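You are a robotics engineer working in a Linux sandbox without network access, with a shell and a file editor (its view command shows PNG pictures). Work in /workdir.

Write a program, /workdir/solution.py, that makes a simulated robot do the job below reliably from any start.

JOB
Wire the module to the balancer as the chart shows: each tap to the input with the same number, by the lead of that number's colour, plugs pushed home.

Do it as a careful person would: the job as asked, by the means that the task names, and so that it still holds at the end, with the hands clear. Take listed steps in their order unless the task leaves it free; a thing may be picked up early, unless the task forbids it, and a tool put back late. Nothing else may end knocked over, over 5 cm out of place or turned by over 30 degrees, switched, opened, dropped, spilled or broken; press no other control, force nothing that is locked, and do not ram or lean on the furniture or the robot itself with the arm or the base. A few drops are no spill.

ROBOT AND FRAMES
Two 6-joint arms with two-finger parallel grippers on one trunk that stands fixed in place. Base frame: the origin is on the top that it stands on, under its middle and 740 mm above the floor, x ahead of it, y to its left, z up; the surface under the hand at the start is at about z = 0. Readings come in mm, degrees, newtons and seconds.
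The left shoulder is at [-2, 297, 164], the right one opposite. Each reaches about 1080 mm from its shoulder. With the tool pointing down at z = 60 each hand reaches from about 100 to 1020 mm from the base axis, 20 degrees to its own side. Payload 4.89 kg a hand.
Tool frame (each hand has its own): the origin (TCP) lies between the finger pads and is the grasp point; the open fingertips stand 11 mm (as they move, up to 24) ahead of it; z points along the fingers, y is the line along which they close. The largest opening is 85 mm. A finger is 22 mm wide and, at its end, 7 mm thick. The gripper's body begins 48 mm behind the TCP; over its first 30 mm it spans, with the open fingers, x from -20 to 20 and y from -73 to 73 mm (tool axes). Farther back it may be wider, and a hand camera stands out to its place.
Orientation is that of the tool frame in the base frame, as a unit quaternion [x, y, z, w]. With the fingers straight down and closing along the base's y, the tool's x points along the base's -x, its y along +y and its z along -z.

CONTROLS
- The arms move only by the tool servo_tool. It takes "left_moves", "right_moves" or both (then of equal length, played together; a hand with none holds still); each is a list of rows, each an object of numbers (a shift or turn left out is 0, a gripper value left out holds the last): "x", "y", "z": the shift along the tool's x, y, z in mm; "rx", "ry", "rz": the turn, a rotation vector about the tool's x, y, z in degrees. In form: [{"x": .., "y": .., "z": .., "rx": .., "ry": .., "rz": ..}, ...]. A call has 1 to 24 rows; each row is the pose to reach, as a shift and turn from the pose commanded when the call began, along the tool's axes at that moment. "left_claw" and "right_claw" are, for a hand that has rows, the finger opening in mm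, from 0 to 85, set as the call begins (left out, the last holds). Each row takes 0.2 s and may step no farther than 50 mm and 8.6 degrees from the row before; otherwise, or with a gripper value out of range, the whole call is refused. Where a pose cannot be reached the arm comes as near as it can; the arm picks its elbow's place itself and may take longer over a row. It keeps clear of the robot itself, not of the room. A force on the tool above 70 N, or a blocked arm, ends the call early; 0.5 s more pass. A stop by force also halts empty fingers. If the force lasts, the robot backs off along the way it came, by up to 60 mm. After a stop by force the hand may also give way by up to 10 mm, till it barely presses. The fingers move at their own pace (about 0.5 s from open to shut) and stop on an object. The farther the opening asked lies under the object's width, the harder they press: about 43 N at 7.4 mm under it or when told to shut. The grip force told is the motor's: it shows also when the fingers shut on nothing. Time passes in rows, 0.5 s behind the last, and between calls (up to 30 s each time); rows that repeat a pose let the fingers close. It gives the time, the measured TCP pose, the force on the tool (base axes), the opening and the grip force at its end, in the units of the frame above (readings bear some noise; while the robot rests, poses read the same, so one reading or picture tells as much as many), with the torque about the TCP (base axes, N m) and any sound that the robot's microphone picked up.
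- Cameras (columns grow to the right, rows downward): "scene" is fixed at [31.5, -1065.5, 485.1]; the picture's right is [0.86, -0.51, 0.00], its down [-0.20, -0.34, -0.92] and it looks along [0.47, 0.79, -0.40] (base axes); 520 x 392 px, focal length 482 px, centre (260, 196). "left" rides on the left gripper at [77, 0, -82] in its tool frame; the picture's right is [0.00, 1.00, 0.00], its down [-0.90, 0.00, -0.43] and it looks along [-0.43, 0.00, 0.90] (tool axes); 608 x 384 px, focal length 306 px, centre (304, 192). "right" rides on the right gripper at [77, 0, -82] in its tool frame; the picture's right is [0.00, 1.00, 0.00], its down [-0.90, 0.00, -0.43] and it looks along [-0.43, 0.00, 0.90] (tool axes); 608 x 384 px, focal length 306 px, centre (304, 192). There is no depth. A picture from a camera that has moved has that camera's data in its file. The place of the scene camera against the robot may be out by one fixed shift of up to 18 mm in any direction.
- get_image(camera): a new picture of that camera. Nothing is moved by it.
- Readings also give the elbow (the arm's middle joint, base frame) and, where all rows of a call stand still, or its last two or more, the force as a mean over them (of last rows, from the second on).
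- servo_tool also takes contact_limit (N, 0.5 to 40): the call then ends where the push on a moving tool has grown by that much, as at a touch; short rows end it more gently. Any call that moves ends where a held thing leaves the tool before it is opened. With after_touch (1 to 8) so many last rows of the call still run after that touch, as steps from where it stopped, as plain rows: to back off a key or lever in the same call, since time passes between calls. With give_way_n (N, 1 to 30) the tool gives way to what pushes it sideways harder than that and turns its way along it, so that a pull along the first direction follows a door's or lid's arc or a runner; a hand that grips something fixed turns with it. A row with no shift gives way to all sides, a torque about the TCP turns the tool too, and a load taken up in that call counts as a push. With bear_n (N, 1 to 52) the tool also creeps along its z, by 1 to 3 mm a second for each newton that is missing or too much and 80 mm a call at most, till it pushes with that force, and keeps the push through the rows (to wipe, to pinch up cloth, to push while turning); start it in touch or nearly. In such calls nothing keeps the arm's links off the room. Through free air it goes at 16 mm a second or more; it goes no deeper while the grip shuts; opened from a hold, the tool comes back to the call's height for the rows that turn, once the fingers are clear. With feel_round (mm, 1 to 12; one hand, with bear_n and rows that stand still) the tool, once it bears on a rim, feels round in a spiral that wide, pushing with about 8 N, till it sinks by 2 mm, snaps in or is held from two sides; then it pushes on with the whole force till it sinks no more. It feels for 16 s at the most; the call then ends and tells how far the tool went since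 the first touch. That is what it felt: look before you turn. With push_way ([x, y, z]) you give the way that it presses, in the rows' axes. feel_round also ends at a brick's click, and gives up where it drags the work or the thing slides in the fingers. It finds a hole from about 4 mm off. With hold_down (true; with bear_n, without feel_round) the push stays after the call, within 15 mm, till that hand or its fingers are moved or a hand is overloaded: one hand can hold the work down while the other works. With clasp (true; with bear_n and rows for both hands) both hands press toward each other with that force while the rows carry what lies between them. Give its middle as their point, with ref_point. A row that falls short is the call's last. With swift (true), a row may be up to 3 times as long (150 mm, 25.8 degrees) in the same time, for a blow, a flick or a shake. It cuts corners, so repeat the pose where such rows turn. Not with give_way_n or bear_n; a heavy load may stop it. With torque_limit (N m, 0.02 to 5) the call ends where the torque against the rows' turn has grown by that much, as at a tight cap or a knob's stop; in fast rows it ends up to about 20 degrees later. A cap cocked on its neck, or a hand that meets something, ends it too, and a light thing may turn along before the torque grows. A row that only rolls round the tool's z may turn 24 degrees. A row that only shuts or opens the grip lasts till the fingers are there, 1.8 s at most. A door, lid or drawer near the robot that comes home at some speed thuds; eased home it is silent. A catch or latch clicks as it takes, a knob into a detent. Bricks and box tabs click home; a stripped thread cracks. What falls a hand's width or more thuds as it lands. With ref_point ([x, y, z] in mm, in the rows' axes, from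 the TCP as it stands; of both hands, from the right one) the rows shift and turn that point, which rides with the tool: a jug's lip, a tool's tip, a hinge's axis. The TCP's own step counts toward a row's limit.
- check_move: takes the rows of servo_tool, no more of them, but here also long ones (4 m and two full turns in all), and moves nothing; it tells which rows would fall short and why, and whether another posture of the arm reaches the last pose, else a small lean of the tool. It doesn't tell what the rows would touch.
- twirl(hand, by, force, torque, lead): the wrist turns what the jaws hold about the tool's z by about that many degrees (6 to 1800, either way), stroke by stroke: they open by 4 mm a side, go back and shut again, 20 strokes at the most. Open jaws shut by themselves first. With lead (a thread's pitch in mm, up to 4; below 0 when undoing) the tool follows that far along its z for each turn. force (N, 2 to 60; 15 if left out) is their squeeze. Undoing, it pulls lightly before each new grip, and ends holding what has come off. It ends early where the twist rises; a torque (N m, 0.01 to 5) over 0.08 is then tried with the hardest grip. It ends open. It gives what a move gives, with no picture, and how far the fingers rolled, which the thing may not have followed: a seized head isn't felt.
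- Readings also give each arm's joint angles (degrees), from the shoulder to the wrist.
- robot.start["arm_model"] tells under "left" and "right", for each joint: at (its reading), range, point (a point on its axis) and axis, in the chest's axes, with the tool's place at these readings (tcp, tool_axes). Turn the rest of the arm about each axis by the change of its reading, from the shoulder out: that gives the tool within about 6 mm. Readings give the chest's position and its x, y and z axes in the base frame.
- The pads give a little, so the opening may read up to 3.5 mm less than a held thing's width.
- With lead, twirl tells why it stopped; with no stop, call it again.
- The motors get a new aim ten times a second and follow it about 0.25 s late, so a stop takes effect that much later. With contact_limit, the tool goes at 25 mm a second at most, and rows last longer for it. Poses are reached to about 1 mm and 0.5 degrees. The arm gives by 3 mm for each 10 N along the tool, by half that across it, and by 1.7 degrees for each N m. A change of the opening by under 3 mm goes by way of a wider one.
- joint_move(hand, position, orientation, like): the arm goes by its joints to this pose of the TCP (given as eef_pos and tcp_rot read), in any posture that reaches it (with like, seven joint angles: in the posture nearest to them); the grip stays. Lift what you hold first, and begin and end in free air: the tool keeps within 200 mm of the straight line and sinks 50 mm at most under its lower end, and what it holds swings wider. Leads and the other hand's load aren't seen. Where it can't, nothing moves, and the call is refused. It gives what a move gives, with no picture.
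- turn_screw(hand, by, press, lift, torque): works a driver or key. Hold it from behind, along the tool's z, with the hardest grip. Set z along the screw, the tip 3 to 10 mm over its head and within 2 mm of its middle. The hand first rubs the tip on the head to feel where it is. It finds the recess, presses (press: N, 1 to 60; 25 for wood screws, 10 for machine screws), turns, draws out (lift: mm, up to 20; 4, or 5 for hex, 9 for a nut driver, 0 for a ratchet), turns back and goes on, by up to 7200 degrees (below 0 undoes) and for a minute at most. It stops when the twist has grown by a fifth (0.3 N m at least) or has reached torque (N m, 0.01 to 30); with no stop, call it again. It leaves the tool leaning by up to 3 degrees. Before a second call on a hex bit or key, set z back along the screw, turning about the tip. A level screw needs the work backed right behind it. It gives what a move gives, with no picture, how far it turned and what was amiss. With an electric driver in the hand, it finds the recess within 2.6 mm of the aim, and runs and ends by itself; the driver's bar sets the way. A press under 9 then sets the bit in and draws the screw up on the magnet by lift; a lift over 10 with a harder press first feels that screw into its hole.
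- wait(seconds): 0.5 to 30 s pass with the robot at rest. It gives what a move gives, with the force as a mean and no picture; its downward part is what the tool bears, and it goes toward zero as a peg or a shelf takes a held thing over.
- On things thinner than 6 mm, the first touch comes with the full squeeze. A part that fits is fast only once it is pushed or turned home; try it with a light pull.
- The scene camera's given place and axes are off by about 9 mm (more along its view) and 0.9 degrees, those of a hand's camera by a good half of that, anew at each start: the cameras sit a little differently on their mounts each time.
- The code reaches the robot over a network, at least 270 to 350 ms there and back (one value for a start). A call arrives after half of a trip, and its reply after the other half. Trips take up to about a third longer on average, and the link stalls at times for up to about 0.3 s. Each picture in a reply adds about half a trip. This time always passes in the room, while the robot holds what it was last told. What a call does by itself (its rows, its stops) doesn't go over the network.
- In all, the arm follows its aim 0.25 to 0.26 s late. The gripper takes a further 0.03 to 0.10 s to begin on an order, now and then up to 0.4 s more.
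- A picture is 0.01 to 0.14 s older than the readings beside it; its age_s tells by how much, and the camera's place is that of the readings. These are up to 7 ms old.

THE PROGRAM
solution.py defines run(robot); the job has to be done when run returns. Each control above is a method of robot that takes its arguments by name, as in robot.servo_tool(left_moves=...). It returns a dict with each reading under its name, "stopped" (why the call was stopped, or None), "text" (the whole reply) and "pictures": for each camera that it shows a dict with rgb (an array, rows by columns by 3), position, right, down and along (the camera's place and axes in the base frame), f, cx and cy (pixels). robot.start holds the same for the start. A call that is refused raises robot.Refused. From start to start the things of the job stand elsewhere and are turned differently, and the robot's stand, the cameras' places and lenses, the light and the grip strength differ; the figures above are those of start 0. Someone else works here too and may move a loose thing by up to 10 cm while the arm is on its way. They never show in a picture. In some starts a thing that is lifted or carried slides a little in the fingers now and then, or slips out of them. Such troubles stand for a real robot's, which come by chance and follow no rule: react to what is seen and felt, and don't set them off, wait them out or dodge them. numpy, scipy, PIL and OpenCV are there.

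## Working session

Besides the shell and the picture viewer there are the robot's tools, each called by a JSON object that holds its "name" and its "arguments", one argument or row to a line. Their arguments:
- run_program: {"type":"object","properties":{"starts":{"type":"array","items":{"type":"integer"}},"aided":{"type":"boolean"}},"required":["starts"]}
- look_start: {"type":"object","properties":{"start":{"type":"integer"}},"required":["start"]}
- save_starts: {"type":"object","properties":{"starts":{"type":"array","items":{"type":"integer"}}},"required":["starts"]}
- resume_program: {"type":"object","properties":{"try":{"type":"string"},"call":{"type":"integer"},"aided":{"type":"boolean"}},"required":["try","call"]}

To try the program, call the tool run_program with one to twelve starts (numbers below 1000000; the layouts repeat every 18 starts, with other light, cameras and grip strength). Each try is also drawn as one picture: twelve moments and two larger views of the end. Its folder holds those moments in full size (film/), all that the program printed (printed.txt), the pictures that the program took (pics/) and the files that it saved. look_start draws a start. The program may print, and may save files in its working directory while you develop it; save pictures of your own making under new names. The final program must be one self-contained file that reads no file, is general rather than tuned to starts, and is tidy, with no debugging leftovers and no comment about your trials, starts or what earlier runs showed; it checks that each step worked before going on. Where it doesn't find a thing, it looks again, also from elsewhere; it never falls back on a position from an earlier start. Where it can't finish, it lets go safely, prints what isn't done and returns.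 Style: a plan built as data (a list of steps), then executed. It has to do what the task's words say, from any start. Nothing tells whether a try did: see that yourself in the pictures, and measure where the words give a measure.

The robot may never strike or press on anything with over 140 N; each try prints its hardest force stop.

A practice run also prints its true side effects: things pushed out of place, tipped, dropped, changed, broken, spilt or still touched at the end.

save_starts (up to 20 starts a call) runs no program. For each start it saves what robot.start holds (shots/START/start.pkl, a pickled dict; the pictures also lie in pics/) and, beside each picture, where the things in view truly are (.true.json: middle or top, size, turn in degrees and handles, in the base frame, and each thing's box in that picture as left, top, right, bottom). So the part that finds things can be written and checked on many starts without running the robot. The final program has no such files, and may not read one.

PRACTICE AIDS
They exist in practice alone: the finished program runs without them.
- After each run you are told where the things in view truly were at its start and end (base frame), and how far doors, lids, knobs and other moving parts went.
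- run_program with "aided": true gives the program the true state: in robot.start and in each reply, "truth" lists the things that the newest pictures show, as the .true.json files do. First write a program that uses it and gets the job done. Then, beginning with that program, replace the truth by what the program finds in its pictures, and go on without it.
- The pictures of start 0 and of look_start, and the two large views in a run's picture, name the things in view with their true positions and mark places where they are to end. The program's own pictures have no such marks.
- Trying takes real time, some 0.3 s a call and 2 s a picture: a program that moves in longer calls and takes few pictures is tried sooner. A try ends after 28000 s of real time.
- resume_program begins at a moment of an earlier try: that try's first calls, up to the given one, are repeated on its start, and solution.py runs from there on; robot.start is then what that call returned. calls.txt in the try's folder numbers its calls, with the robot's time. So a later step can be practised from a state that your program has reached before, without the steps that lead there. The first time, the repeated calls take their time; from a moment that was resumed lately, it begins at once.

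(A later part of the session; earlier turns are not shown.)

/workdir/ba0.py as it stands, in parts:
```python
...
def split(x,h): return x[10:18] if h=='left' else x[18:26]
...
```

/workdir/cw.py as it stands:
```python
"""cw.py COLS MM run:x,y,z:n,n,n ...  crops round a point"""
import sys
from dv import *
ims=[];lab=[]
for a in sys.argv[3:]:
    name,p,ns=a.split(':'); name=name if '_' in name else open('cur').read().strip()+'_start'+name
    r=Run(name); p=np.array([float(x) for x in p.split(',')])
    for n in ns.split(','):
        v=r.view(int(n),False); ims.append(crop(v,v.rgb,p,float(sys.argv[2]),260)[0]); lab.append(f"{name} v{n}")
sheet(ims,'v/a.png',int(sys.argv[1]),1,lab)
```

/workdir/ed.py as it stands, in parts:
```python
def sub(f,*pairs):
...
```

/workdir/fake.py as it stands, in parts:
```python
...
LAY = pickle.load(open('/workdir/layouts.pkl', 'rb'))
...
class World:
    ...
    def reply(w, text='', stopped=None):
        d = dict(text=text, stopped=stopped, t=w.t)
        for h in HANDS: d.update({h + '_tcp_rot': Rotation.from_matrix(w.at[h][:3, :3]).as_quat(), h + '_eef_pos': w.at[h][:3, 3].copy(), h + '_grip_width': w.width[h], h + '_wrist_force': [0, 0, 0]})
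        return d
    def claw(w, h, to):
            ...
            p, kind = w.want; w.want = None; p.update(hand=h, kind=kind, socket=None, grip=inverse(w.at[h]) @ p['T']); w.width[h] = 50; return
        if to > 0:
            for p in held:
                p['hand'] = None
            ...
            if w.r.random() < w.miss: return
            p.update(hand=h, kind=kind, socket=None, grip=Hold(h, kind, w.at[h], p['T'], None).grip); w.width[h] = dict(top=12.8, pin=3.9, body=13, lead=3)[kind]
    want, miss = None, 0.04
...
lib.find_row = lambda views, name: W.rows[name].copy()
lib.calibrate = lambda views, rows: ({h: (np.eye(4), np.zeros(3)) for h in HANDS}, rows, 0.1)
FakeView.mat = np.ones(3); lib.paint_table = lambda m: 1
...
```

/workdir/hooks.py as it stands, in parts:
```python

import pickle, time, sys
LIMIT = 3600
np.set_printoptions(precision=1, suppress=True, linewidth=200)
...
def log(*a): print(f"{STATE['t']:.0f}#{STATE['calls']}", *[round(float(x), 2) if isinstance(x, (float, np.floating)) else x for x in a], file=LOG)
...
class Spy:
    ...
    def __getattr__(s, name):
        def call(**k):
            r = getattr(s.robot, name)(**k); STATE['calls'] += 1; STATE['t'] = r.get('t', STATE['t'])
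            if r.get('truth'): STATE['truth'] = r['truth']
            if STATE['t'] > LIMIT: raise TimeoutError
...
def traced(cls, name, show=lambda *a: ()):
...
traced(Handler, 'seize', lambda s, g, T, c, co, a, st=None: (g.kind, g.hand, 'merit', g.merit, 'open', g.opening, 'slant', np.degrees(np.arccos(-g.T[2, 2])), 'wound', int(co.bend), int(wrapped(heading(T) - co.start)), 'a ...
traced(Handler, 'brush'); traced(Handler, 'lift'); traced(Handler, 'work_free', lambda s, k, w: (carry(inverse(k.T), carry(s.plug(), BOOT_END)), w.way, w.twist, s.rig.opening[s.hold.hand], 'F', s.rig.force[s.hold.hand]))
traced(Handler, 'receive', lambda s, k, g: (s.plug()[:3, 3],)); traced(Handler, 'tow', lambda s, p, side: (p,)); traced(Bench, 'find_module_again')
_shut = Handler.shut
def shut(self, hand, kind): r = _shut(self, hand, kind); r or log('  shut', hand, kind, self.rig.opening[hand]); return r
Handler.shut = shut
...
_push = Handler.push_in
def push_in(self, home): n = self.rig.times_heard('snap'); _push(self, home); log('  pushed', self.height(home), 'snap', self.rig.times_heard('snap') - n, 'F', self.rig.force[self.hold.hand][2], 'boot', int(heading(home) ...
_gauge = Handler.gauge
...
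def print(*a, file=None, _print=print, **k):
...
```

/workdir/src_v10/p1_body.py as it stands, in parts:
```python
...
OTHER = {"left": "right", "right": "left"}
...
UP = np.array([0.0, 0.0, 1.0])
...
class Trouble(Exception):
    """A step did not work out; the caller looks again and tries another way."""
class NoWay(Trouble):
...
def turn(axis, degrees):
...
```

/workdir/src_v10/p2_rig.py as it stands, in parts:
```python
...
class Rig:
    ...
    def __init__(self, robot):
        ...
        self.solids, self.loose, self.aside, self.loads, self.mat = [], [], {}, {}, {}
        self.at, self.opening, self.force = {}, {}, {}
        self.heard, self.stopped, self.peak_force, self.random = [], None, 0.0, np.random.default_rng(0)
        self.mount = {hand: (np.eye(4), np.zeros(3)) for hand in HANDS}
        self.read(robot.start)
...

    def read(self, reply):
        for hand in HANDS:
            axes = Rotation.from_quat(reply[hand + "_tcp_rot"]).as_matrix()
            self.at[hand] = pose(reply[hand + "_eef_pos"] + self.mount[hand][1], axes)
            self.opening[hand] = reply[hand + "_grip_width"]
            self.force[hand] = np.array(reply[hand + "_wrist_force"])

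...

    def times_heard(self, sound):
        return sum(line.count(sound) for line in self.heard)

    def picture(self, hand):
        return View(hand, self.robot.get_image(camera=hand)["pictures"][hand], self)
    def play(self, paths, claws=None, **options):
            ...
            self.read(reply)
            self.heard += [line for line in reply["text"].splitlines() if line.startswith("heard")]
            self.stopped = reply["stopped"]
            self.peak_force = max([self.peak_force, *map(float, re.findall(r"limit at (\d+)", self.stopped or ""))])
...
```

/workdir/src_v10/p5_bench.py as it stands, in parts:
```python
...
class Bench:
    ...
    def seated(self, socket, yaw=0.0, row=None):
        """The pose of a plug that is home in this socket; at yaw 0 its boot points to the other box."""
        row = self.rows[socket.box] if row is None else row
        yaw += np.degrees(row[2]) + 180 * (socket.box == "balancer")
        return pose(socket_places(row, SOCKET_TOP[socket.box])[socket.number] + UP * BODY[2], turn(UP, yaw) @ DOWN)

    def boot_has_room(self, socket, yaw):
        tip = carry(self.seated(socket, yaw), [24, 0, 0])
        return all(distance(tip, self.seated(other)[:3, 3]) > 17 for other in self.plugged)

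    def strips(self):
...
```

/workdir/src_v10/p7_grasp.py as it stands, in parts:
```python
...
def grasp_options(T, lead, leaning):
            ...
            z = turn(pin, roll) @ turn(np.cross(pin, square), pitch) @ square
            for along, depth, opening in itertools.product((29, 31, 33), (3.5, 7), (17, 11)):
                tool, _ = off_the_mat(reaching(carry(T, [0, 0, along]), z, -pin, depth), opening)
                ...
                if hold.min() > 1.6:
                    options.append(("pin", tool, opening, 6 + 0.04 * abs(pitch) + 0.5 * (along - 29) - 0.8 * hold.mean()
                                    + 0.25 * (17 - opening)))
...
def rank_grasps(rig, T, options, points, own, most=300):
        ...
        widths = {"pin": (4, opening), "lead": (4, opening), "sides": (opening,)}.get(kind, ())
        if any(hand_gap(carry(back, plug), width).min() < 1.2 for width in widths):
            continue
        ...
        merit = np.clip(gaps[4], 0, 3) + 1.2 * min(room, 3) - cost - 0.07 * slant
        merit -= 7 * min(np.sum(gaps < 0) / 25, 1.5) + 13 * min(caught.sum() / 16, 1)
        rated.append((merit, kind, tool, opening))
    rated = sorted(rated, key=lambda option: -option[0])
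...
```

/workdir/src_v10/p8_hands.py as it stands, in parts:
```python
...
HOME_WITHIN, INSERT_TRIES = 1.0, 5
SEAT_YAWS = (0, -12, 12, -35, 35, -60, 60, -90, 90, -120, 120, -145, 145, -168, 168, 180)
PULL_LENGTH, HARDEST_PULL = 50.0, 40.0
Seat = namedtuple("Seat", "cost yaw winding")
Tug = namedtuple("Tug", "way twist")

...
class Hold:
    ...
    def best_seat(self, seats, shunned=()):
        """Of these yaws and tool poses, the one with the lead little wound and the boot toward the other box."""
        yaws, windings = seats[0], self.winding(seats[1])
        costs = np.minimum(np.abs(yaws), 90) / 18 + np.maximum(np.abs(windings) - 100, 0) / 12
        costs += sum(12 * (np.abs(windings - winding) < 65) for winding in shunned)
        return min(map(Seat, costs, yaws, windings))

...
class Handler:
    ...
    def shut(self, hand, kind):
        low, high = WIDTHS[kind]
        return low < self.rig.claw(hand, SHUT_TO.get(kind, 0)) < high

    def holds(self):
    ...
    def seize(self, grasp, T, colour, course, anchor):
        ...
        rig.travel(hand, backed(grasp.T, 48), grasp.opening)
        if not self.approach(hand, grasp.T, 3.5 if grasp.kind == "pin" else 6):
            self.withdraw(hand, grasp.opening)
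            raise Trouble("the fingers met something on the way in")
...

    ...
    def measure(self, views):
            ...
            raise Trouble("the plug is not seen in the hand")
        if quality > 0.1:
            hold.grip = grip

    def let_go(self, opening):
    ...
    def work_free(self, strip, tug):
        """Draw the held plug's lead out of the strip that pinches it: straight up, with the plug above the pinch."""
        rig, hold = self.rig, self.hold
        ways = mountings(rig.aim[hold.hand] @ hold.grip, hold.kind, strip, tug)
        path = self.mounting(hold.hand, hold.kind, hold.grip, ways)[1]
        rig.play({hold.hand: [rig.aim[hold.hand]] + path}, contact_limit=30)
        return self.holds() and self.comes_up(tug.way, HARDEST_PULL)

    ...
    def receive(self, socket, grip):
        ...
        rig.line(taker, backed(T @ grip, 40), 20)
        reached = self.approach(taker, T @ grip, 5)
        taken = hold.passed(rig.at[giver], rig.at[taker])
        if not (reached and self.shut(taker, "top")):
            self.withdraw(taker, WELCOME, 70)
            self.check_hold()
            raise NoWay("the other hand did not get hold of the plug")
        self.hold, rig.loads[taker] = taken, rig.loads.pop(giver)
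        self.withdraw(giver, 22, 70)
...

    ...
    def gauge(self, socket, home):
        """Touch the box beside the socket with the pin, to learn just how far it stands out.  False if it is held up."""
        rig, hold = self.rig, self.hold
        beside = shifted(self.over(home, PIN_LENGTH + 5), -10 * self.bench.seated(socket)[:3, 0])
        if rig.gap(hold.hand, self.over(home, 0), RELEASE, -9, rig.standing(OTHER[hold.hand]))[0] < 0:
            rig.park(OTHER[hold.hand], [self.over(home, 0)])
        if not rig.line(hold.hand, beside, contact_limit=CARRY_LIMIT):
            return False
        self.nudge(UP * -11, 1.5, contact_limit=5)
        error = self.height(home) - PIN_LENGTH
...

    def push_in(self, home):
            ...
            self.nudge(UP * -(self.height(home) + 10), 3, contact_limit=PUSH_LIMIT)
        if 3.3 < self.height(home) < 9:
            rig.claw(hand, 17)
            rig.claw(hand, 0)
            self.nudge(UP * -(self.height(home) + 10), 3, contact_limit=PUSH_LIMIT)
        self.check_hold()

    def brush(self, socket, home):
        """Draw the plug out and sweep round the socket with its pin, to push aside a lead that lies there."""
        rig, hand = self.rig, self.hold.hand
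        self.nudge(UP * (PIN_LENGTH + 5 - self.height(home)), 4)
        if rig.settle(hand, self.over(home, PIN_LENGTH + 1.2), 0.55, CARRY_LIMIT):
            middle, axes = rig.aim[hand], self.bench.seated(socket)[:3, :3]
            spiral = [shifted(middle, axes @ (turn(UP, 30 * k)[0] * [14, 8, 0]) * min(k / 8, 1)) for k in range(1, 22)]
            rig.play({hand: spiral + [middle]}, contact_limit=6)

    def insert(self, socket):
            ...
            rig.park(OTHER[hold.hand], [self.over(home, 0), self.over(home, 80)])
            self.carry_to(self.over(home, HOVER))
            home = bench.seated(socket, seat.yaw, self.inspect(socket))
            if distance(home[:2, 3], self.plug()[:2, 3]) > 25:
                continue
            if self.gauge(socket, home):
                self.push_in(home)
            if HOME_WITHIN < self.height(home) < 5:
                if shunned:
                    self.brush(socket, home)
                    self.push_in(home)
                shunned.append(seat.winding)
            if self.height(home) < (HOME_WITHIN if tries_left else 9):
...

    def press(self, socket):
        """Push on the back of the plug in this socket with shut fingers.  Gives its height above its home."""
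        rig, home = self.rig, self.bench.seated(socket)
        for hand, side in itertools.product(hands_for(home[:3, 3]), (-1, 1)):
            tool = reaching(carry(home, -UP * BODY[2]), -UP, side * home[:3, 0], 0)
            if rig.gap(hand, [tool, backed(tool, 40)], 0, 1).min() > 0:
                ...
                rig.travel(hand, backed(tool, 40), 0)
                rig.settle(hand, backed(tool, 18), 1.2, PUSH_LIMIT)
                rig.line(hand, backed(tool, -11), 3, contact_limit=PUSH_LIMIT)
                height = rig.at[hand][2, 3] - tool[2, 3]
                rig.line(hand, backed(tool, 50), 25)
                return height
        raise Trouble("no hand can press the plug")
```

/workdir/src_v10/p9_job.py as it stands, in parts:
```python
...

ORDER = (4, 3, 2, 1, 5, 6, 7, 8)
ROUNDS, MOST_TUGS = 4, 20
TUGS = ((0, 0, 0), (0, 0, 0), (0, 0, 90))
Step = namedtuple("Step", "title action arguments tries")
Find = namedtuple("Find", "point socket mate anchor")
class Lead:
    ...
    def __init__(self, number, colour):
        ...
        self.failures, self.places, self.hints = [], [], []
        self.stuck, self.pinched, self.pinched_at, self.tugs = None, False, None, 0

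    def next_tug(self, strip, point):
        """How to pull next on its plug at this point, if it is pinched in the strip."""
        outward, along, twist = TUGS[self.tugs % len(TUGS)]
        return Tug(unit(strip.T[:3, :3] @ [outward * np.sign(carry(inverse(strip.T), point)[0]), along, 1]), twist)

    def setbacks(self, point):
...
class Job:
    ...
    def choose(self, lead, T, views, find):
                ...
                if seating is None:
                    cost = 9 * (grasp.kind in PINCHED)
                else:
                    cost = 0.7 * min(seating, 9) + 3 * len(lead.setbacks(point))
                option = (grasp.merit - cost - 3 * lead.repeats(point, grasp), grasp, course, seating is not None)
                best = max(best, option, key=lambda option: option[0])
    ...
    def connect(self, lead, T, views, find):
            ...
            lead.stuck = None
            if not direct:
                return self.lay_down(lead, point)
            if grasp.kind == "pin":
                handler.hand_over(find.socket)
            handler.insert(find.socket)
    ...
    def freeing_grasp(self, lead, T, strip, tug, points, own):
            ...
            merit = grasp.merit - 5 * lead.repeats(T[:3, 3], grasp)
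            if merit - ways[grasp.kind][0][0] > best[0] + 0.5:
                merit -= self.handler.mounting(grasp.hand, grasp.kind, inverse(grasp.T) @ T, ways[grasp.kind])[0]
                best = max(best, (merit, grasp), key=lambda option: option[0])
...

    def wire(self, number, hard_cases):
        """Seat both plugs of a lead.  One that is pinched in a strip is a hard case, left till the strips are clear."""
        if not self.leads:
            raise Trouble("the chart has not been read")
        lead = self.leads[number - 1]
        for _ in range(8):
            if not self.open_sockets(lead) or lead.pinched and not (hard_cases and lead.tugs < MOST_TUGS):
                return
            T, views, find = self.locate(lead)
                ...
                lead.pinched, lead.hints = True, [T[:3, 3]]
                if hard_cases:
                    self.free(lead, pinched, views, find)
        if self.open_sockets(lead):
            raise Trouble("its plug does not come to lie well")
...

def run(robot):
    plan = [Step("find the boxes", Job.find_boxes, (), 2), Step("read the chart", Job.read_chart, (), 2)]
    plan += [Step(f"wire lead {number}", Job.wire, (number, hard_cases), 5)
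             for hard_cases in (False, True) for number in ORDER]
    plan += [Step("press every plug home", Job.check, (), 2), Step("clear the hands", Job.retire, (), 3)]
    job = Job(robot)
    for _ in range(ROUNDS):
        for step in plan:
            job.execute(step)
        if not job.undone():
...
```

```bash
cd /workdir; cat > t46.py <<'E'
from ed import sub
sub('src/p2_rig.py',
('''        self.at, self.opening, self.force = {}, {}, {}
        self.heard, self.stopped, self.peak_force, self.random = [], None, 0.0, np.random.default_rng(0)
''','''        self.at, self.opening, self.squeeze, self.force = {}, {}, {}, {}
        self.stopped, self.random = None, np.random.default_rng(0)
'''),
('''            self.opening[hand] = reply[hand + "_grip_width"]
''','''            self.opening[hand], self.squeeze[hand] = reply[hand + "_grip_width"], reply[hand + "_grip_force"]
'''),
('''    def times_heard(self, sound):
        return sum(line.count(sound) for line in self.heard)

''',''),
('''            self.heard += [line for line in reply["text"].splitlines() if line.startswith("heard")]
''',''),
('''            self.peak_force = max([self.peak_force, *map(float, re.findall(r"limit at (\\d+)", self.stopped or ""))])
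''',''))
sub('src/p5_bench.py',
('''at yaw 0 its boot points to the other box."""
        row = self.rows[socket.box] if row is None else row
        yaw += np.degrees(row[2]) + 180 * (socket.box == "balancer")
''','''its boot is turned outward by the yaw from the other box."""
        row, front = self.rows[socket.box] if row is None else row, socket.box == "balancer"
        yaw = (yaw if front == (socket.number < 4) else -yaw) + np.degrees(row[2]) + 180 * front
'''),
('''        return all(distance(tip, self.seated(other)[:3, 3]) > 17 for other in self.plugged)
''','''        return np.linalg.norm((self.sockets(socket.box) - tip)[:, :2], axis=1).min() > 17
'''))
sub('src/p7_grasp.py',
('itertools.product((29, 31, 33), (3.5, 7), (17, 11))','itertools.product((30.5, 32.5), (3.5, 7), (17, 11))'),
('0.5 * (along - 29)','0.5 * (along - 30.5)'),
('''        if any(hand_gap(carry(back, plug), width).min() < 1.2 for width in widths):''','''        if any(hand_gap(carry(back, plug), width).min() < 1.2 + (kind == "pin") for width in widths):'''),
('''        merit -= 7 * min(np.sum(gaps < 0) / 25, 1.5) + 13 * min(caught.sum() / 16, 1)
''','''        merit -= np.hypot(7 * min(np.sum(gaps < 0) / 25, 1.5), 13 * min(caught.sum() / 16, 1))
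'''))
sub('src/p8_hands.py',
('''SEAT_YAWS = (0, -12, 12, -35, 35, -60, 60, -90, 90, -120, 120, -145, 145, -168, 168, 180)
''','''SEAT_YAWS = (55, 40, 20, 0, -20, -40, -55, 75, 90, 105, 125, 145, 165, 180, -165, -145, -125)
'''),
('''Tug = namedtuple("Tug", "way twist")''','''Tug = namedtuple("Tug", "way twist swung")'''),
('''the one with the lead little wound and the boot toward the other box."""
        yaws, windings = seats[0], self.winding(seats[1])
        costs = np.minimum(np.abs(yaws), 90) / 18 + np.maximum(np.abs(windings) - 100, 0) / 12
''','''the one with the lead little wound and the boot turned away from empty sockets."""
        yaws, windings = seats[0], self.winding(seats[1])
        costs = np.minimum(np.abs(yaws - SEAT_YAWS[0]), 90) / 18 + 2 * (yaws < -10) + np.maximum(np.abs(windings) - 100, 0) / 12
'''),
('''        low, high = WIDTHS[kind]
        return low < self.rig.claw(hand, SHUT_TO.get(kind, 0)) < high
''','''        """Close the fingers; on a plug's back lightly first, to feel for a lead in between.  True if the width is right."""
        rig, (low, high) = self.rig, WIDTHS[kind]
        if kind == "top" and (rig.claw(hand, high) > high + 1.2 or rig.squeeze[hand] > 10):
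            return False
        return low < rig.claw(hand, SHUT_TO.get(kind, 0)) < high
'''),
('''        if not self.approach(hand, grasp.T, 3.5 if grasp.kind == "pin" else 6):
''','''        shifts, slack = ((0, 2.5), 3.5) if grasp.kind == "pin" else ((0,), 6)
        if not any(self.approach(hand, shifted(grasp.T, shift * T[:3, 2]), slack) for shift in shifts):
'''),
('''        if quality > 0.1:
            hold.grip = grip
''','''        moved = distance(carry(grip, UP * PIN_TIP), carry(hold.grip, UP * PIN_TIP))
        if quality > (0.38 if moved > 9 and hold.kind == "top" else 0.1):
            hold.grip = grip
'''),
('''        """Draw the held plug's lead out of the strip that pinches it: straight up, with the plug above the pinch."""
        rig, hold = self.rig, self.hold
        ways = mountings(rig.aim[hold.hand] @ hold.grip, hold.kind, strip, tug)
        path = self.mounting(hold.hand, hold.kind, hold.grip, ways)[1]
        rig.play({hold.hand: [rig.aim[hold.hand]] + path}, contact_limit=30)
''','''        """Draw the held plug's lead out of the strip that pinches it."""
        rig, hold = self.rig, self.hold
        if tug.swung:
            ways = mountings(rig.aim[hold.hand] @ hold.grip, hold.kind, strip, tug)
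            path = self.mounting(hold.hand, hold.kind, hold.grip, ways)[1]
            rig.play({hold.hand: [rig.aim[hold.hand]] + path}, contact_limit=30)
'''),
('''        reached = self.approach(taker, T @ grip, 5)
        taken = hold.passed(rig.at[giver], rig.at[taker])
        if not (reached and self.shut(taker, "top")):
            self.withdraw(taker, WELCOME, 70)
            self.check_hold()
            raise NoWay("the other hand did not get hold of the plug")
''','''        for shallower in (0, 9):
            reached = self.approach(taker, backed(T @ grip, shallower), 5)
            taken = hold.passed(rig.at[giver], rig.at[taker])
            if reached and self.shut(taker, "top"):
                break
            rig.claw(taker, WELCOME)
        else:
            self.withdraw(taker, WELCOME, 70)
            self.check_hold()
            raise NoWay("the other hand did not get hold of the plug")
'''),
('''        """Touch the box beside the socket with the pin, to learn just how far it stands out.  False if it is held up."""
        rig, hold = self.rig, self.hold
        beside = shifted(self.over(home, PIN_LENGTH + 5), -10 * self.bench.seated(socket)[:3, 0])
        if rig.gap(hold.hand, self.over(home, 0), RELEASE, -9, rig.standing(OTHER[hold.hand]))[0] < 0:
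            rig.park(OTHER[hold.hand], [self.over(home, 0)])
        if not rig.line(hold.hand, beside, contact_limit=CARRY_LIMIT):
            return False
''','''        """Come in low over the box's edge, so that the lead trails behind, and touch the box with the pin to learn
        just how far that stands out.  False if the plug is held up."""
        rig, hold, front = self.rig, self.hold, self.bench.seated(socket)[:3, 0]
        crowded = Socket(socket.box, socket.number + (1 if socket.number < 4 else -1)) in self.bench.plugged
        stops = [rig.aim[hold.hand], shifted(self.over(home, PIN_LENGTH + 9 + 14 * crowded), 42 * front),
                 shifted(self.over(home, PIN_LENGTH + 5), 10 * front)]
        if rig.gap(hold.hand, stops[1], RELEASE, 1)[0] < 0:
            del stops[1]
        if rig.gap(hold.hand, stops[1:] + [self.over(home, 0)], RELEASE, -9, rig.standing(OTHER[hold.hand])).min() < 0:
            rig.park(OTHER[hold.hand], stops[1:] + [self.over(home, 0)])
        if not rig.play({hold.hand: [T for A, B in itertools.pairwise(stops) for T in straight(A, B)]}, contact_limit=CARRY_LIMIT):
            return False
'''),
('''        if 3.3 < self.height(home) < 9:
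            rig.claw(hand, 17)
            rig.claw(hand, 0)
            self.nudge(UP * -(self.height(home) + 10), 3, contact_limit=PUSH_LIMIT)
        self.check_hold()

    def brush(self, socket, home):
        """Draw the plug out and sweep round the socket with its pin, to push aside a lead that lies there."""
        rig, hand = self.rig, self.hold.hand
        self.nudge(UP * (PIN_LENGTH + 5 - self.height(home)), 4)
        if rig.settle(hand, self.over(home, PIN_LENGTH + 1.2), 0.55, CARRY_LIMIT):
            middle, axes = rig.aim[hand], self.bench.seated(socket)[:3, :3]
            spiral = [shifted(middle, axes @ (turn(UP, 30 * k)[0] * [14, 8, 0]) * min(k / 8, 1)) for k in range(1, 22)]
            rig.play({hand: spiral + [middle]}, contact_limit=6)
''','''        if 4.6 < self.height(home) < 9:
            rig.claw(hand, 17.5)
            if not self.shut(hand, "top"):
                self.let_go(RELEASE)
                raise Trouble("a lead has got between the fingers")
            self.nudge(UP * -(self.height(home) + 10), 3, contact_limit=PUSH_LIMIT)
        self.check_hold()
'''),
('''            self.carry_to(self.over(home, HOVER))
            home = bench.seated(socket, seat.yaw, self.inspect(socket))
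            if distance(home[:2, 3], self.plug()[:2, 3]) > 25:
                continue
''','''            hovers = [shifted(self.over(home, HOVER), ahead * bench.seated(socket)[:3, 0]) for ahead in (40, 0)]
            self.carry_to(hovers[int(rig.gap(hold.hand, hovers[0], RELEASE)[0] < 0)])
            expected, home = home, bench.seated(socket, seat.yaw, self.inspect(socket))
            if distance(home[:3, 3], expected[:3, 3]) > 20:
                continue
'''),
('''                if shunned:
                    self.brush(socket, home)
                    self.push_in(home)
''',''))
sub('src/p9_job.py',
('''ORDER = (4, 3, 2, 1, 5, 6, 7, 8)
ROUNDS, MOST_TUGS = 4, 20
TUGS = ((0, 0, 0), (0, 0, 0), (0, 0, 90))
''','''ORDER = (1, 2, 3, 4, 8, 7, 6, 5)
TUGS_BY_ROUND = (8, 16, 24, 24, 24)
# Each tug on a pinched lead: its lean out of the strip, the plug's twist, and whether the plug is first swung into line.
TUGS = ((0, 0, True), (-2, 0, True), (-2, 0, False), (0, 0, True), (-2, 0, True), (0, 90, True), (1, 0, True), (-1, 0, True))
'''),
('''        self.stuck, self.pinched, self.pinched_at, self.tugs = None, False, None, 0
''','''        self.stuck, self.pinched, self.pinched_at, self.tugs, self.relaid = None, False, None, 0, 0
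'''),
('''        outward, along, twist = TUGS[self.tugs % len(TUGS)]
        return Tug(unit(strip.T[:3, :3] @ [outward * np.sign(carry(inverse(strip.T), point)[0]), along, 1]), twist)
''','''        lean, twist, swung = TUGS[self.tugs % len(TUGS)]
        return Tug(unit(UP + lean * np.sign(carry(inverse(strip.T), point)[0]) * strip.T[:3, 0]), twist, swung)
'''),
('''                    cost = 9 * (grasp.kind in PINCHED)
''','''                    cost = 9 * (grasp.kind in PINCHED) + 3.5 * lead.relaid
'''),
('grasp.merit - cost - 3 * lead.repeats(point, grasp)','grasp.merit - cost - 5 * lead.repeats(point, grasp)'),
('''            if not direct:
                return self.lay_down(lead, point)
            if grasp.kind == "pin":
''','''            lead.relaid = 0 if direct else lead.relaid + 1
            if not direct:
                return self.lay_down(lead, point)
            if grasp.kind == "pin":
'''),
('''            if merit - ways[grasp.kind][0][0] > best[0] + 0.5:
''','''            if not tug.swung:
                best = max(best, (merit, grasp), key=lambda option: option[0])
            elif merit - ways[grasp.kind][0][0] > best[0] + 0.5:
'''),
('''    def wire(self, number, hard_cases):
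        """Seat both plugs of a lead.  One that is pinched in a strip is a hard case, left till the strips are clear."""
''','''    def wire(self, number, most_tugs):
        """Seat both plugs of a lead; if it is pinched in a strip, give up for now after so many tugs in all."""
'''),
('''        for _ in range(8):
            if not self.open_sockets(lead) or lead.pinched and not (hard_cases and lead.tugs < MOST_TUGS):
''','''        for _ in range(10):
            if not self.open_sockets(lead) or lead.pinched and lead.tugs >= most_tugs:
'''),
('''                if hard_cases:
                    self.free(lead, pinched, views, find)
''','''                self.free(lead, pinched, views, find)
'''),
('''def run(robot):
    plan = [Step("find the boxes", Job.find_boxes, (), 2), Step("read the chart", Job.read_chart, (), 2)]
    plan += [Step(f"wire lead {number}", Job.wire, (number, hard_cases), 5)
             for hard_cases in (False, True) for number in ORDER]
    plan += [Step("press every plug home", Job.check, (), 2), Step("clear the hands", Job.retire, (), 3)]
    job = Job(robot)
    for _ in range(ROUNDS):
        for step in plan:
''','''def plan(most_tugs):
    """One round of the job.  The leads go in from the ends inward, so that none lies over an empty socket."""
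    return ([Step("find the boxes", Job.find_boxes, (), 2), Step("read the chart", Job.read_chart, (), 2)]
            + [Step(f"wire lead {number}", Job.wire, (number, most_tugs), 8) for number in ORDER]
            + [Step("press every plug home", Job.check, (), 2), Step("clear the hands", Job.retire, (), 3)])


def run(robot):
    job = Job(robot)
    for most_tugs in TUGS_BY_ROUND:
        for step in plan(most_tugs):
'''))
sub('hooks.py',
("STATE['t'] = r.get('t', STATE['t'])\n","STATE['t'] = r.get('t', STATE['t']); STATE['snaps'] = STATE.get('snaps', 0) + sum(l.count('snap') for l in r['text'].split('\\n') if l.startswith('heard'))\n"),
("traced(Handler, 'brush'); ",""),
("w.way, w.twist,","w.way, w.twist, w.swung,"),
("n = self.rig.times_heard('snap'); _push","n = STATE['snaps']; _push"),
("self.rig.times_heard('snap') - n","STATE['snaps'] - n"),
("def shut(self, hand, kind): r = _shut(self, hand, kind); r or log('  shut', hand, kind, self.rig.opening[hand]); return r",
"""def shut(self, hand, kind): r = _shut(self, hand, kind); r or log('  shut', hand, kind, self.rig.opening[hand], 'view', self.bench.look(hand).n); return r
_claw = Rig.claw
def claw(self, hand, to):
    r = _claw(self, hand, to)
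    if to == 14: log('  light', r, self.squeeze[hand])
    return r
Rig.claw = claw"""))
sub('fake.py',
("rows, 0.1)","rows, 1.0)"),
("h + '_wrist_force': [0, 0, 0]}","h + '_wrist_force': [0, 0, 0], h + '_grip_force': 0}"),
("        if to > 0:\n","        if to == 14 and not held: w.width[h] = to; return\n        if to > 0:\n"))
E
python3 t46.py; grep -n "import re" src/*.py; cat lib.py | head; python3 build.py; (python3 fake.py -v 0 > v/f0.txt 2>&1 &  python3 fake.py -v 9 > v/f1.txt 2>&1; wait); grep -E "push_in|seed|Error|wire|Not" v/f0.txt v/f1.txt | cut -c1-200 | sed 's/v.f..txt://' | tr '\n' '|'
```

```text
src/p1_body.py:10:import re
import glob as _g
for _p in sorted(_g.glob('/workdir/src/p*.py')): exec(compile(open(_p).read(),_p,'exec'))
--- seed 0 [ 276. -199.]|91 push_in 156 12|196 push_in 55 41|288 push_in 121 51|376 push_in 55 41|448 push_in 121 65|600 push_in 55 40|664 push_in 121 57|752 push_in 55 40|870 push_in -128 10|1032 push_in -54 -69|1127 push_in -54 34|1257 push_in -128 36|1389 push_in -54 -10|1479 push_in -128 36|1554 push_in -54 51|1644 push_in -128 36|All eight leads are wired.|seed 0: ok 16 t 1777 pics 175 cpu 45 {'top': 4, 'pin': 12, 'lead': 3, 'body': 2} {} {'travel': 14, 'park': 5, 'study': 9, 'choose': 7, 'inspect': 8, 'insert': 14, 'connect': 32, 'meetings': 6|--- seed 9 [225. -85.]|99 push_in 125 68|191 push_in 39 40|264 push_in 54 -3|wire lead 2: the fingers shut to 0 mm|411 push_in 125 -54|554 push_in 125 -35|648 push_in 54 55|718 push_in 125 54|802 push_in 54 55|925 push_in -55 87|1099 push_in -124 55|1195 push_in -55 45|1356 push_in -124 55|1439 push_in -124 26|1583 push_in -55 -54|wire lead 5: the fingers shut to 22.0 mm|wire lead 5: the fingers shut to 22.0 mm|wire lead 5: the fingers shut to 40.0 mm|wire lead 5: the fingers shut to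 40.0 mm|wire lead 5: the fingers shut to 40.0 mm|wire lead 5: the fingers shut to 22.0 mm|wire lead 5: the fingers shut to 22.0 mm|wire lead 5: the fingers shut to 22.0 mm|KeyError: 'ends'|
```

```bash
cd /workdir; python3 lg.py 033_start6 1729 1776 | cut -c1-160; python3 lg.py 033_start6 2430 2565 | grep -v press| cut -c1-160; python3 lg.py 033_start7 568 612 | cut -c1-160;  python3 lg.py 033_start7 1712 1775 | cut -c1-160; python3 cw.py 6 50 6:275,123,70:176,177,192,193 7:463,46,118:235,236,237,243
```

```text
1729#960 insert balancer, 6) 
1745#966 held blue top [166, 167] q 0.25 tip [2.3 0.5 1.4] deg 0.67 
1750#968 . l [263 123 108] F [0.5, -1.1, 0.2] w 13 row 4: LIMIT 
1751#969 gauge True 1.72 
1759#976 . l [276 122 107] F [0.1, 0.5, -0.1] w 13 row 6: LIMIT 
1772#978 . l [275 121 93] F [-0.7, -0.1, 5.3] w 13 the left tool went since the first touch: [-0.2, -2.1, -3.3] row 2: it sank and bears again, or is held from 
1774#979 . l [275 121 90] F [-1.0, 1.7, 4.2] w 13 heard: snap row 5: LIMIT 
1774#979 pushed 0.41 snap 1 F 4.2 boot 0 winding 10 view 
2437#1300 . l [273 92 111] F [-0.3, 0.3, 1.6] w 0.1 row 10: LIMIT 
2446#1305 . l [428 326 155] F [0.4, 0.2, 1.2] w 0.1 row 10: LIMIT 
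2454#1309 . l [431 297 156] F [0.6, -0.3, 2.0] w 0.1 row 10: LIMIT 
2461#1313 . l [433 265 155] F [0.6, 0.0, 1.5] w 0.1 row 10: LIMIT 
2471#1318 . l [435 234 155] F [-1.1, 0.0, 0.7] w 0.1 row 10: LIMIT 
2478#1322 . l [439 202 156] F [0.5, -0.1, 1.9] w 0.1 row 10: LIMIT 
2487#1327 . l [441 172 155] F [-0.9, 0.3, 0.9] w 0.1 row 11: LIMIT 
2494#1331 . l [443 141 155] F [0.6, -0.2, 1.6] w 0.1 row 10: LIMIT 
2502#1336 . l [447 110 155] F [0.0, -0.3, 1.4] w 0.1 row 10: LIMIT 
2513#1342 locate ===== blue [balancer] stuck None pinched False 
2517#1346 module False [0. 0. 0.] 
2517#1346 find_module_again 
2520#1348 label 229 [0. 0. 0.] 
2520#1348 study [274 123 71] 
2528#1354 fit blue [230, 231, 232] [274 122 73] q 0.87 lead 0.13 pin z -1.0 boot z 0.05 root 125 
2528#1354 connect 
2528#1354 seize top left merit 4.86 open 23 slant 2.9 wound 5 -12 anchor [444 141 116] 
2540#1360 lift 
2542#1361 . l [272 122 121] F [1.0, 0.4, 0.1] w 13 heard: pop 
2542#1361 insert balancer, 6) 
2549#1365 held blue top [233, 234] q 0.31 tip [2. 0.2 -2.] deg 1.23 
2554#1367 . l [266 121 104] F [-0.8, -0.1, 0.3] w 13 row 4: LIMIT 
2555#1368 gauge True 0.97 
2561#1372 . l [275 122 86] F [0.1, 1.3, 1.2] w 13 heard: snap row 7: LIMIT 
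2561#1372 pushed -0.1 snap 1 F 1.2 boot 0 winding -6 view 
2564#1374 find_module_again 
568#275 insert module, 2) 
594#283 held red top [63, 64] q 0.71 tip [-2.6 0.1 -0.6] deg 3.57 te [0.3 -0.5 0.5] 
600#285 . l [473 44 148] F [0.3, 0.3, 0.1] w 13 row 6: LIMIT 
601#286 gauge True 0.07 
608#291 . l [461 45 141] F [-0.5, 1.1, 0.3] w 13 row 6: LIMIT 
610#292 . l [462 45 130] F [2.0, 2.8, 1.3] w 13 heard: snap row 8: LIMIT 
610#292 pushed 0.09 snap 1 F 1.3 boot 179 winding 0 view 
1712#830 . r [259 -51 125] F [0.6, 0.2, -0.8] w 13 heard: pop 
1712#830 insert balancer, 5) 
1719#834 held green top [165, 166] q 0.73 tip [1.8 0.6 -0.8] deg 2.23 
1724#836 . r [250 -44 106] F [-1.0, 0.4, 0.8] w 12 row 6: LIMIT 
1726#837 gauge True 0.49 
1734#843 . r [260 -45 89] F [-0.7, -0.1, 0.4] w 12 heard: snap row 8: LIMIT 
1734#844 pushed 1.42 snap 1 F 0.4 boot 0 winding 0 view 167 
1738#845 . r [260 -47 152] F [0.5, 0.7, 0.4] w 12 heard: pop 
1754#851 held green top [168, 169] q 0.83 tip [0.4 -0.3 0.7] deg 1.32 
1765#854 . r [263 -30 107] F [-0.5, 0.7, 0.8] w 12 row 6: LIMIT 
1766#855 gauge True 0.16 
1772#858 . r [275 -31 89] F [1.1, -0.6, 0.1] w 12 heard: snap row 8: LIMIT 
1772#858 pushed 0.36 snap 1 F 0.1 boot -89 winding -90 view 
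1774#860 locate ===== blue [module, balancer] stuck None pinched False 
```

View /workdir/v/a.png

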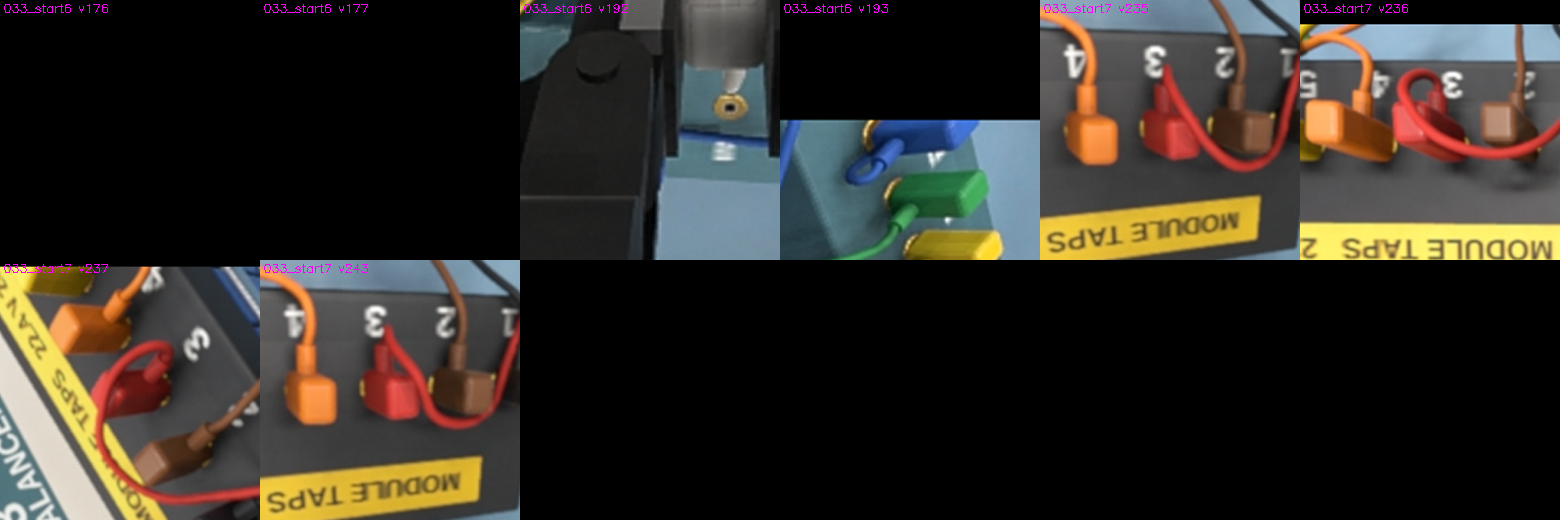

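```bash
cd /workdir; cat > t46.py <<'E'
from ed import sub
sub('src/p1_body.py',('import re\n',''))
sub('src/p2_rig.py',
('''    def read(self, reply):
''','''    def read(self, reply):
        self.time = reply["t"]
'''))
sub('src/p8_hands.py',
('''        shifts, slack = ((0, 2.5), 3.5) if grasp.kind == "pin" else ((0,), 6)
        if not any(self.approach(hand, shifted(grasp.T, shift * T[:3, 2]), slack) for shift in shifts):
''','''        slack = {"pin": 3.5, "top": max(carry(inverse(T) @ grasp.T, UP * TIP)[2] + BODY[2] - 12, 4)}.get(grasp.kind, 6)
        if not any(self.approach(hand, shifted(grasp.T, by * T[:3, 2]), slack) for by in (0, 2.5)[:1 + (grasp.kind == "pin")]):
'''),
('''        """Push on the back of the plug in this socket with shut fingers.  Gives its height above its home."""
''','''        """Push on the back of the plug in this socket with shut fingers.  Gives its height above its home.

        If it seems to stand high, its edges are tried too, for a lead may lie across its back."""
'''),
('''                rig.settle(hand, backed(tool, 18), 1.2, PUSH_LIMIT)
                rig.line(hand, backed(tool, -11), 3, contact_limit=PUSH_LIMIT)
                height = rig.at[hand][2, 3] - tool[2, 3]
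                rig.line(hand, backed(tool, 50), 25)
                return height
''','''                heights = []
                for x, y in ((0, 0), (13, 0), (-13, 0), (0, 8.5), (0, -8.5)):
                    rig.settle(hand, tool @ pose([x, y, -18]), 1.2, PUSH_LIMIT)
                    rig.line(hand, tool @ pose([x, y, 11]), 3, contact_limit=PUSH_LIMIT)
                    heights.append(rig.at[hand][2, 3] - tool[2, 3])
                    done = heights[0] < HOME_WITHIN or abs(heights[-1]) < HOME_WITHIN or y < 0
                    rig.line(hand, tool @ pose([x, y, -50 if done else -18]), 25)
                    if done:
                        return min(heights, key=abs)
'''))
sub('src/p9_job.py',
('''TUGS_BY_ROUND = (8, 16, 24, 24, 24)
''','''TUGS_BY_ROUND, PATIENCE = (8, 16, 24, 24, 24), 5400
'''),
('''            if not self.open_sockets(lead) or lead.pinched and lead.tugs >= most_tugs:
''','''            if not self.open_sockets(lead) or lead.pinched and lead.tugs >= most_tugs or self.rig.time > PATIENCE:
'''))
sub('fake.py',("dict(top=12.8, pin=3.9, body=13, lead=3)","dict(top=12.8, pin=3.9, body=13, lead=3, ends=32, sides=13, length=50)"),
("        if to == 14 and not held: w.width[h] = to; return\n","        if to == 14 and not held: w.width[h] = to; return\n        if to in (4, 22, 40) and w.want is not None and w.want[1] in FACES: to = 0\n"))
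sub('hooks.py',('import pickle, time, sys','import pickle, time, sys, re'),('LIMIT = 3600','LIMIT = 3200'))
E
python3 t46.py; python3 build.py; (python3 fake.py 1 3 5 11 > v/f0.txt 2>&1 &  python3 fake.py 2 4 12 13 > v/f1.txt 2>&1; wait); cat v/f0.txt v/f1.txt | cut -c1-170
```

```text
--- seed 1 [275.  -0.]
wire lead 2: the fingers shut to 0 mm
All eight leads are wired.
seed 1: ok 16 t 1854 pics 187 cpu 50 {'top': 3, 'pin': 14, 'length': 2, 'body': 2, 'lead': 2} {} {'travel': 12, 'park': 6, 'study': 12, 'choose': 8, 'inspect': 6, 'insert
--- seed 3 [225.  50.]
675 slow ['insert', 'inspect', 'travel'] left 3 [(array([148.,  67., 145.]), array([ 4., -0., -9.])), (array([265.,  66., 162.]), array([ -0.,  -0., -10.]))]
1343 slow ['insert', 'inspect', 'travel'] left 3 [(array([191.,   4., 175.]), array([ 7.,  0., -7.])), (array([265.,   4., 153.]), array([  0.,  -0., -10.]))]
1344 slow ['connect', 'insert', 'park'] left 3 [(array([191.,   4., 175.]), array([ 7.,  0., -7.])), (array([265.,   4., 153.]), array([  0.,  -0., -10.]))]
1346 SHORT right [235.   4. 110.] -17.0 128.0 299.0 ['connect', 'insert']
All eight leads are wired.
seed 3: ok 16 t 1721 pics 165 cpu 53 {'top': 5, 'pin': 11, 'length': 1, 'lead': 1, 'body': 1} {'SHORT': 1} {'travel': 19, 'park': 12, 'study': 14, 'choose': 8, 'inspect':
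--- seed 5 [276.  -1.]
All eight leads are wired.
seed 5: ok 16 t 1738 pics 170 cpu 34 {'body': 1, 'pin': 12, 'lead': 3, 'top': 4} {} {'travel': 7, 'park': 4, 'study': 9, 'choose': 7, 'connect': 23, 'meetings': 5, 'hand_
--- seed 11 [225.  -0.]
All eight leads are wired.
seed 11: ok 16 t 1684 pics 163 cpu 38 {'top': 5, 'pin': 11, 'length': 1, 'body': 1, 'lead': 1} {} {'travel': 10, 'park': 7, 'study': 11, 'choose': 7, 'inspect': 4, 'inser
--- seed 2 [275. 200.]
597 DROP orange [335. 472.  37.]
wire lead 5: the fingers shut to 0 mm
All eight leads are wired.
seed 2: ok 16 t 1801 pics 179 cpu 46 {'top': 2, 'pin': 15, 'body': 2, 'length': 1, 'lead': 1} {'DROP': 1} {'travel': 10, 'park': 5, 'study': 11, 'choose': 9, 'inspect': 4
--- seed 4 [274. 200.]
wire lead 8: its plug cannot be taken where it lies
wire lead 8: its plug cannot be taken where it lies
wire lead 8: its plug cannot be taken where it lies
wire lead 8: its plug cannot be taken where it lies
wire lead 8: its plug cannot be taken where it lies
wire lead 8: its plug cannot be taken where it lies
wire lead 8: its plug cannot be taken where it lies
wire lead 8: its plug cannot be taken where it lies
wire lead 8: its plug cannot be taken where it lies
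wire lead 8: its plug cannot be taken where it lies
wire lead 8: its plug cannot be taken where it lies
wire lead 8: its plug cannot be taken where it lies
wire lead 8: its plug cannot be taken where it lies
wire lead 8: its plug cannot be taken where it lies
wire lead 8: its plug cannot be taken where it lies
wire lead 8: its plug cannot be taken where it lies
wire lead 8: its plug cannot be taken where it lies
wire lead 8: its plug cannot be taken where it lies
wire lead 8: its plug cannot be taken where it lies
wire lead 8: its plug cannot be taken where it lies
wire lead 8: its plug cannot be taken where it lies
wire lead 8: its plug cannot be taken where it lies
wire lead 8: its plug cannot be taken where it lies
wire lead 8: its plug cannot be taken where it lies
Not done: white lead to the module
seed 4: ok 15 t 2051 pics 280 cpu 75 {'top': 3, 'pin': 12, 'lead': 2, 'body': 1} {} {'travel': 14, 'park': 5, 'study': 19, 'choose': 15, 'inspect': 7, 'insert': 11, 'conn
--- seed 12 [275. 179.]
wire lead 4: the fingers shut to 0 mm
wire lead 8: its plug cannot be taken where it lies
wire lead 8: its plug cannot be taken where it lies
wire lead 8: its plug cannot be taken where it lies
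wire lead 8: its plug cannot be taken where it lies
wire lead 8: its plug cannot be taken where it lies
wire lead 8: its plug cannot be taken where it lies
wire lead 8: its plug cannot be taken where it lies
wire lead 8: its plug cannot be taken where it lies
wire lead 8: its plug cannot be taken where it lies
wire lead 8: its plug cannot be taken where it lies
wire lead 8: its plug cannot be taken where it lies
wire lead 8: its plug cannot be taken where it lies
wire lead 8: its plug cannot be taken where it lies
wire lead 8: its plug cannot be taken where it lies
wire lead 8: its plug cannot be taken where it lies
wire lead 8: its plug cannot be taken where it lies
wire lead 8: its plug cannot be taken where it lies
wire lead 8: its plug cannot be taken where it lies
wire lead 8: its plug cannot be taken where it lies
wire lead 8: its plug cannot be taken where it lies
wire lead 8: its plug cannot be taken where it lies
wire lead 8: its plug cannot be taken where it lies
wire lead 8: its plug cannot be taken where it lies
wire lead 8: its plug cannot be taken where it lies
Not done: white lead to the module
seed 12: ok 15 t 2092 pics 285 cpu 72 {'top': 3, 'pin': 12, 'lead': 3, 'body': 1} {} {'travel': 12, 'park': 5, 'study': 20, 'choose': 14, 'inspect': 4, 'insert': 8, 'conn
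--- seed 13 [275. 142.]
wire lead 2: the fingers shut to 0 mm
wire lead 6: the fingers shut to 0 mm
All eight leads are wired.
seed 13: ok 16 t 1859 pics 185 cpu 41 {'lead': 2, 'pin': 14, 'body': 2, 'top': 4, 'length': 1} {} {'travel': 11, 'park': 4, 'study': 10, 'choose': 8, 'connect': 27, 'meet
```

```bash
cd /workdir; python3 - <<'E'
import sys; sys.argv=['x']
import fake; from fake import *
W=World(4); print(sorted(LAY)[4], W.rows, W.chart[:3,3])
for p in W.plugs:
    if p['colour'] in('white','green'): print(p['colour'], p['T'][:3,3], p['T'][:3,2]*10, p['T'][:3,0]*10, len(p['pts']))
E
python3 fake.py -v 4 | grep -A14 "==== white" | head -50 | cut -c1-150
```

```text
12 {'module': array([450., 181.,   0.]), 'balancer': array([274., 200.,  -0.])} [591. 263.   0.]
green [447.  -1.  15.] [ 4.  9. -0.] [-2.  1. 10.] 1234
green [202.  77.   6.] [-10.  -2.   0.] [  2. -10.  -0.] 154
white [ 211. -109.   10.] [ 7.  6. -2.] [-7.  7. -0.] 1164
white [ 534. -125.    7.] [  1. -10.   0.] [-10.  -1.   0.] 100
869 connect ==== white
869 seize body left -13.4 [ 211. -109.   10.] None
883 put_down [ 154. -128.    3.]
922 connect ==== white
922 seize pin right 3.4 [ 154. -128.    7.] None
937 hand_over
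961 insert Socket(box='balancer', number=7)
986 push_in -55 -8
1008 free ==== white
1008 connect ==== white
wire lead 8: its plug cannot be taken where it lies
1021 free ==== white
1021 connect ==== white
wire lead 8: its plug cannot be taken where it lies
1033 free ==== white
1033 connect ==== white
wire lead 8: its plug cannot be taken where it lies
1046 free ==== white
1046 connect ==== white
wire lead 8: its plug cannot be taken where it lies
1058 free ==== white
1058 connect ==== white
wire lead 8: its plug cannot be taken where it lies
1071 free ==== white
1071 connect ==== white
wire lead 8: its plug cannot be taken where it lies
1083 free ==== white
1083 connect ==== white
wire lead 8: its plug cannot be taken where it lies
1096 free ==== white
1096 connect ==== white
wire lead 8: its plug cannot be taken where it lies
1108 connect ==== blue
1108 seize pin right 2.8 [ 436. -224.    6.] None
1118 hand_over
1143 insert Socket(box='balancer', number=6)
1178 push_in -55 59
1207 connect ==== blue
1207 seize pin left 2.4 [ 188. -127.    7.] [274. 122.  71.]
1220 hand_over
1249 insert Socket(box='module', number=6)
1278 push_in -116 69
1306 connect ==== green
1306 seize pin left -3.4 [447.  -1.  15.] None
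1316 hand_over
--
1790 free ==== white
1790 connect ==== white
wire lead 8: its plug cannot be taken where it lies
1803 free ==== white
```

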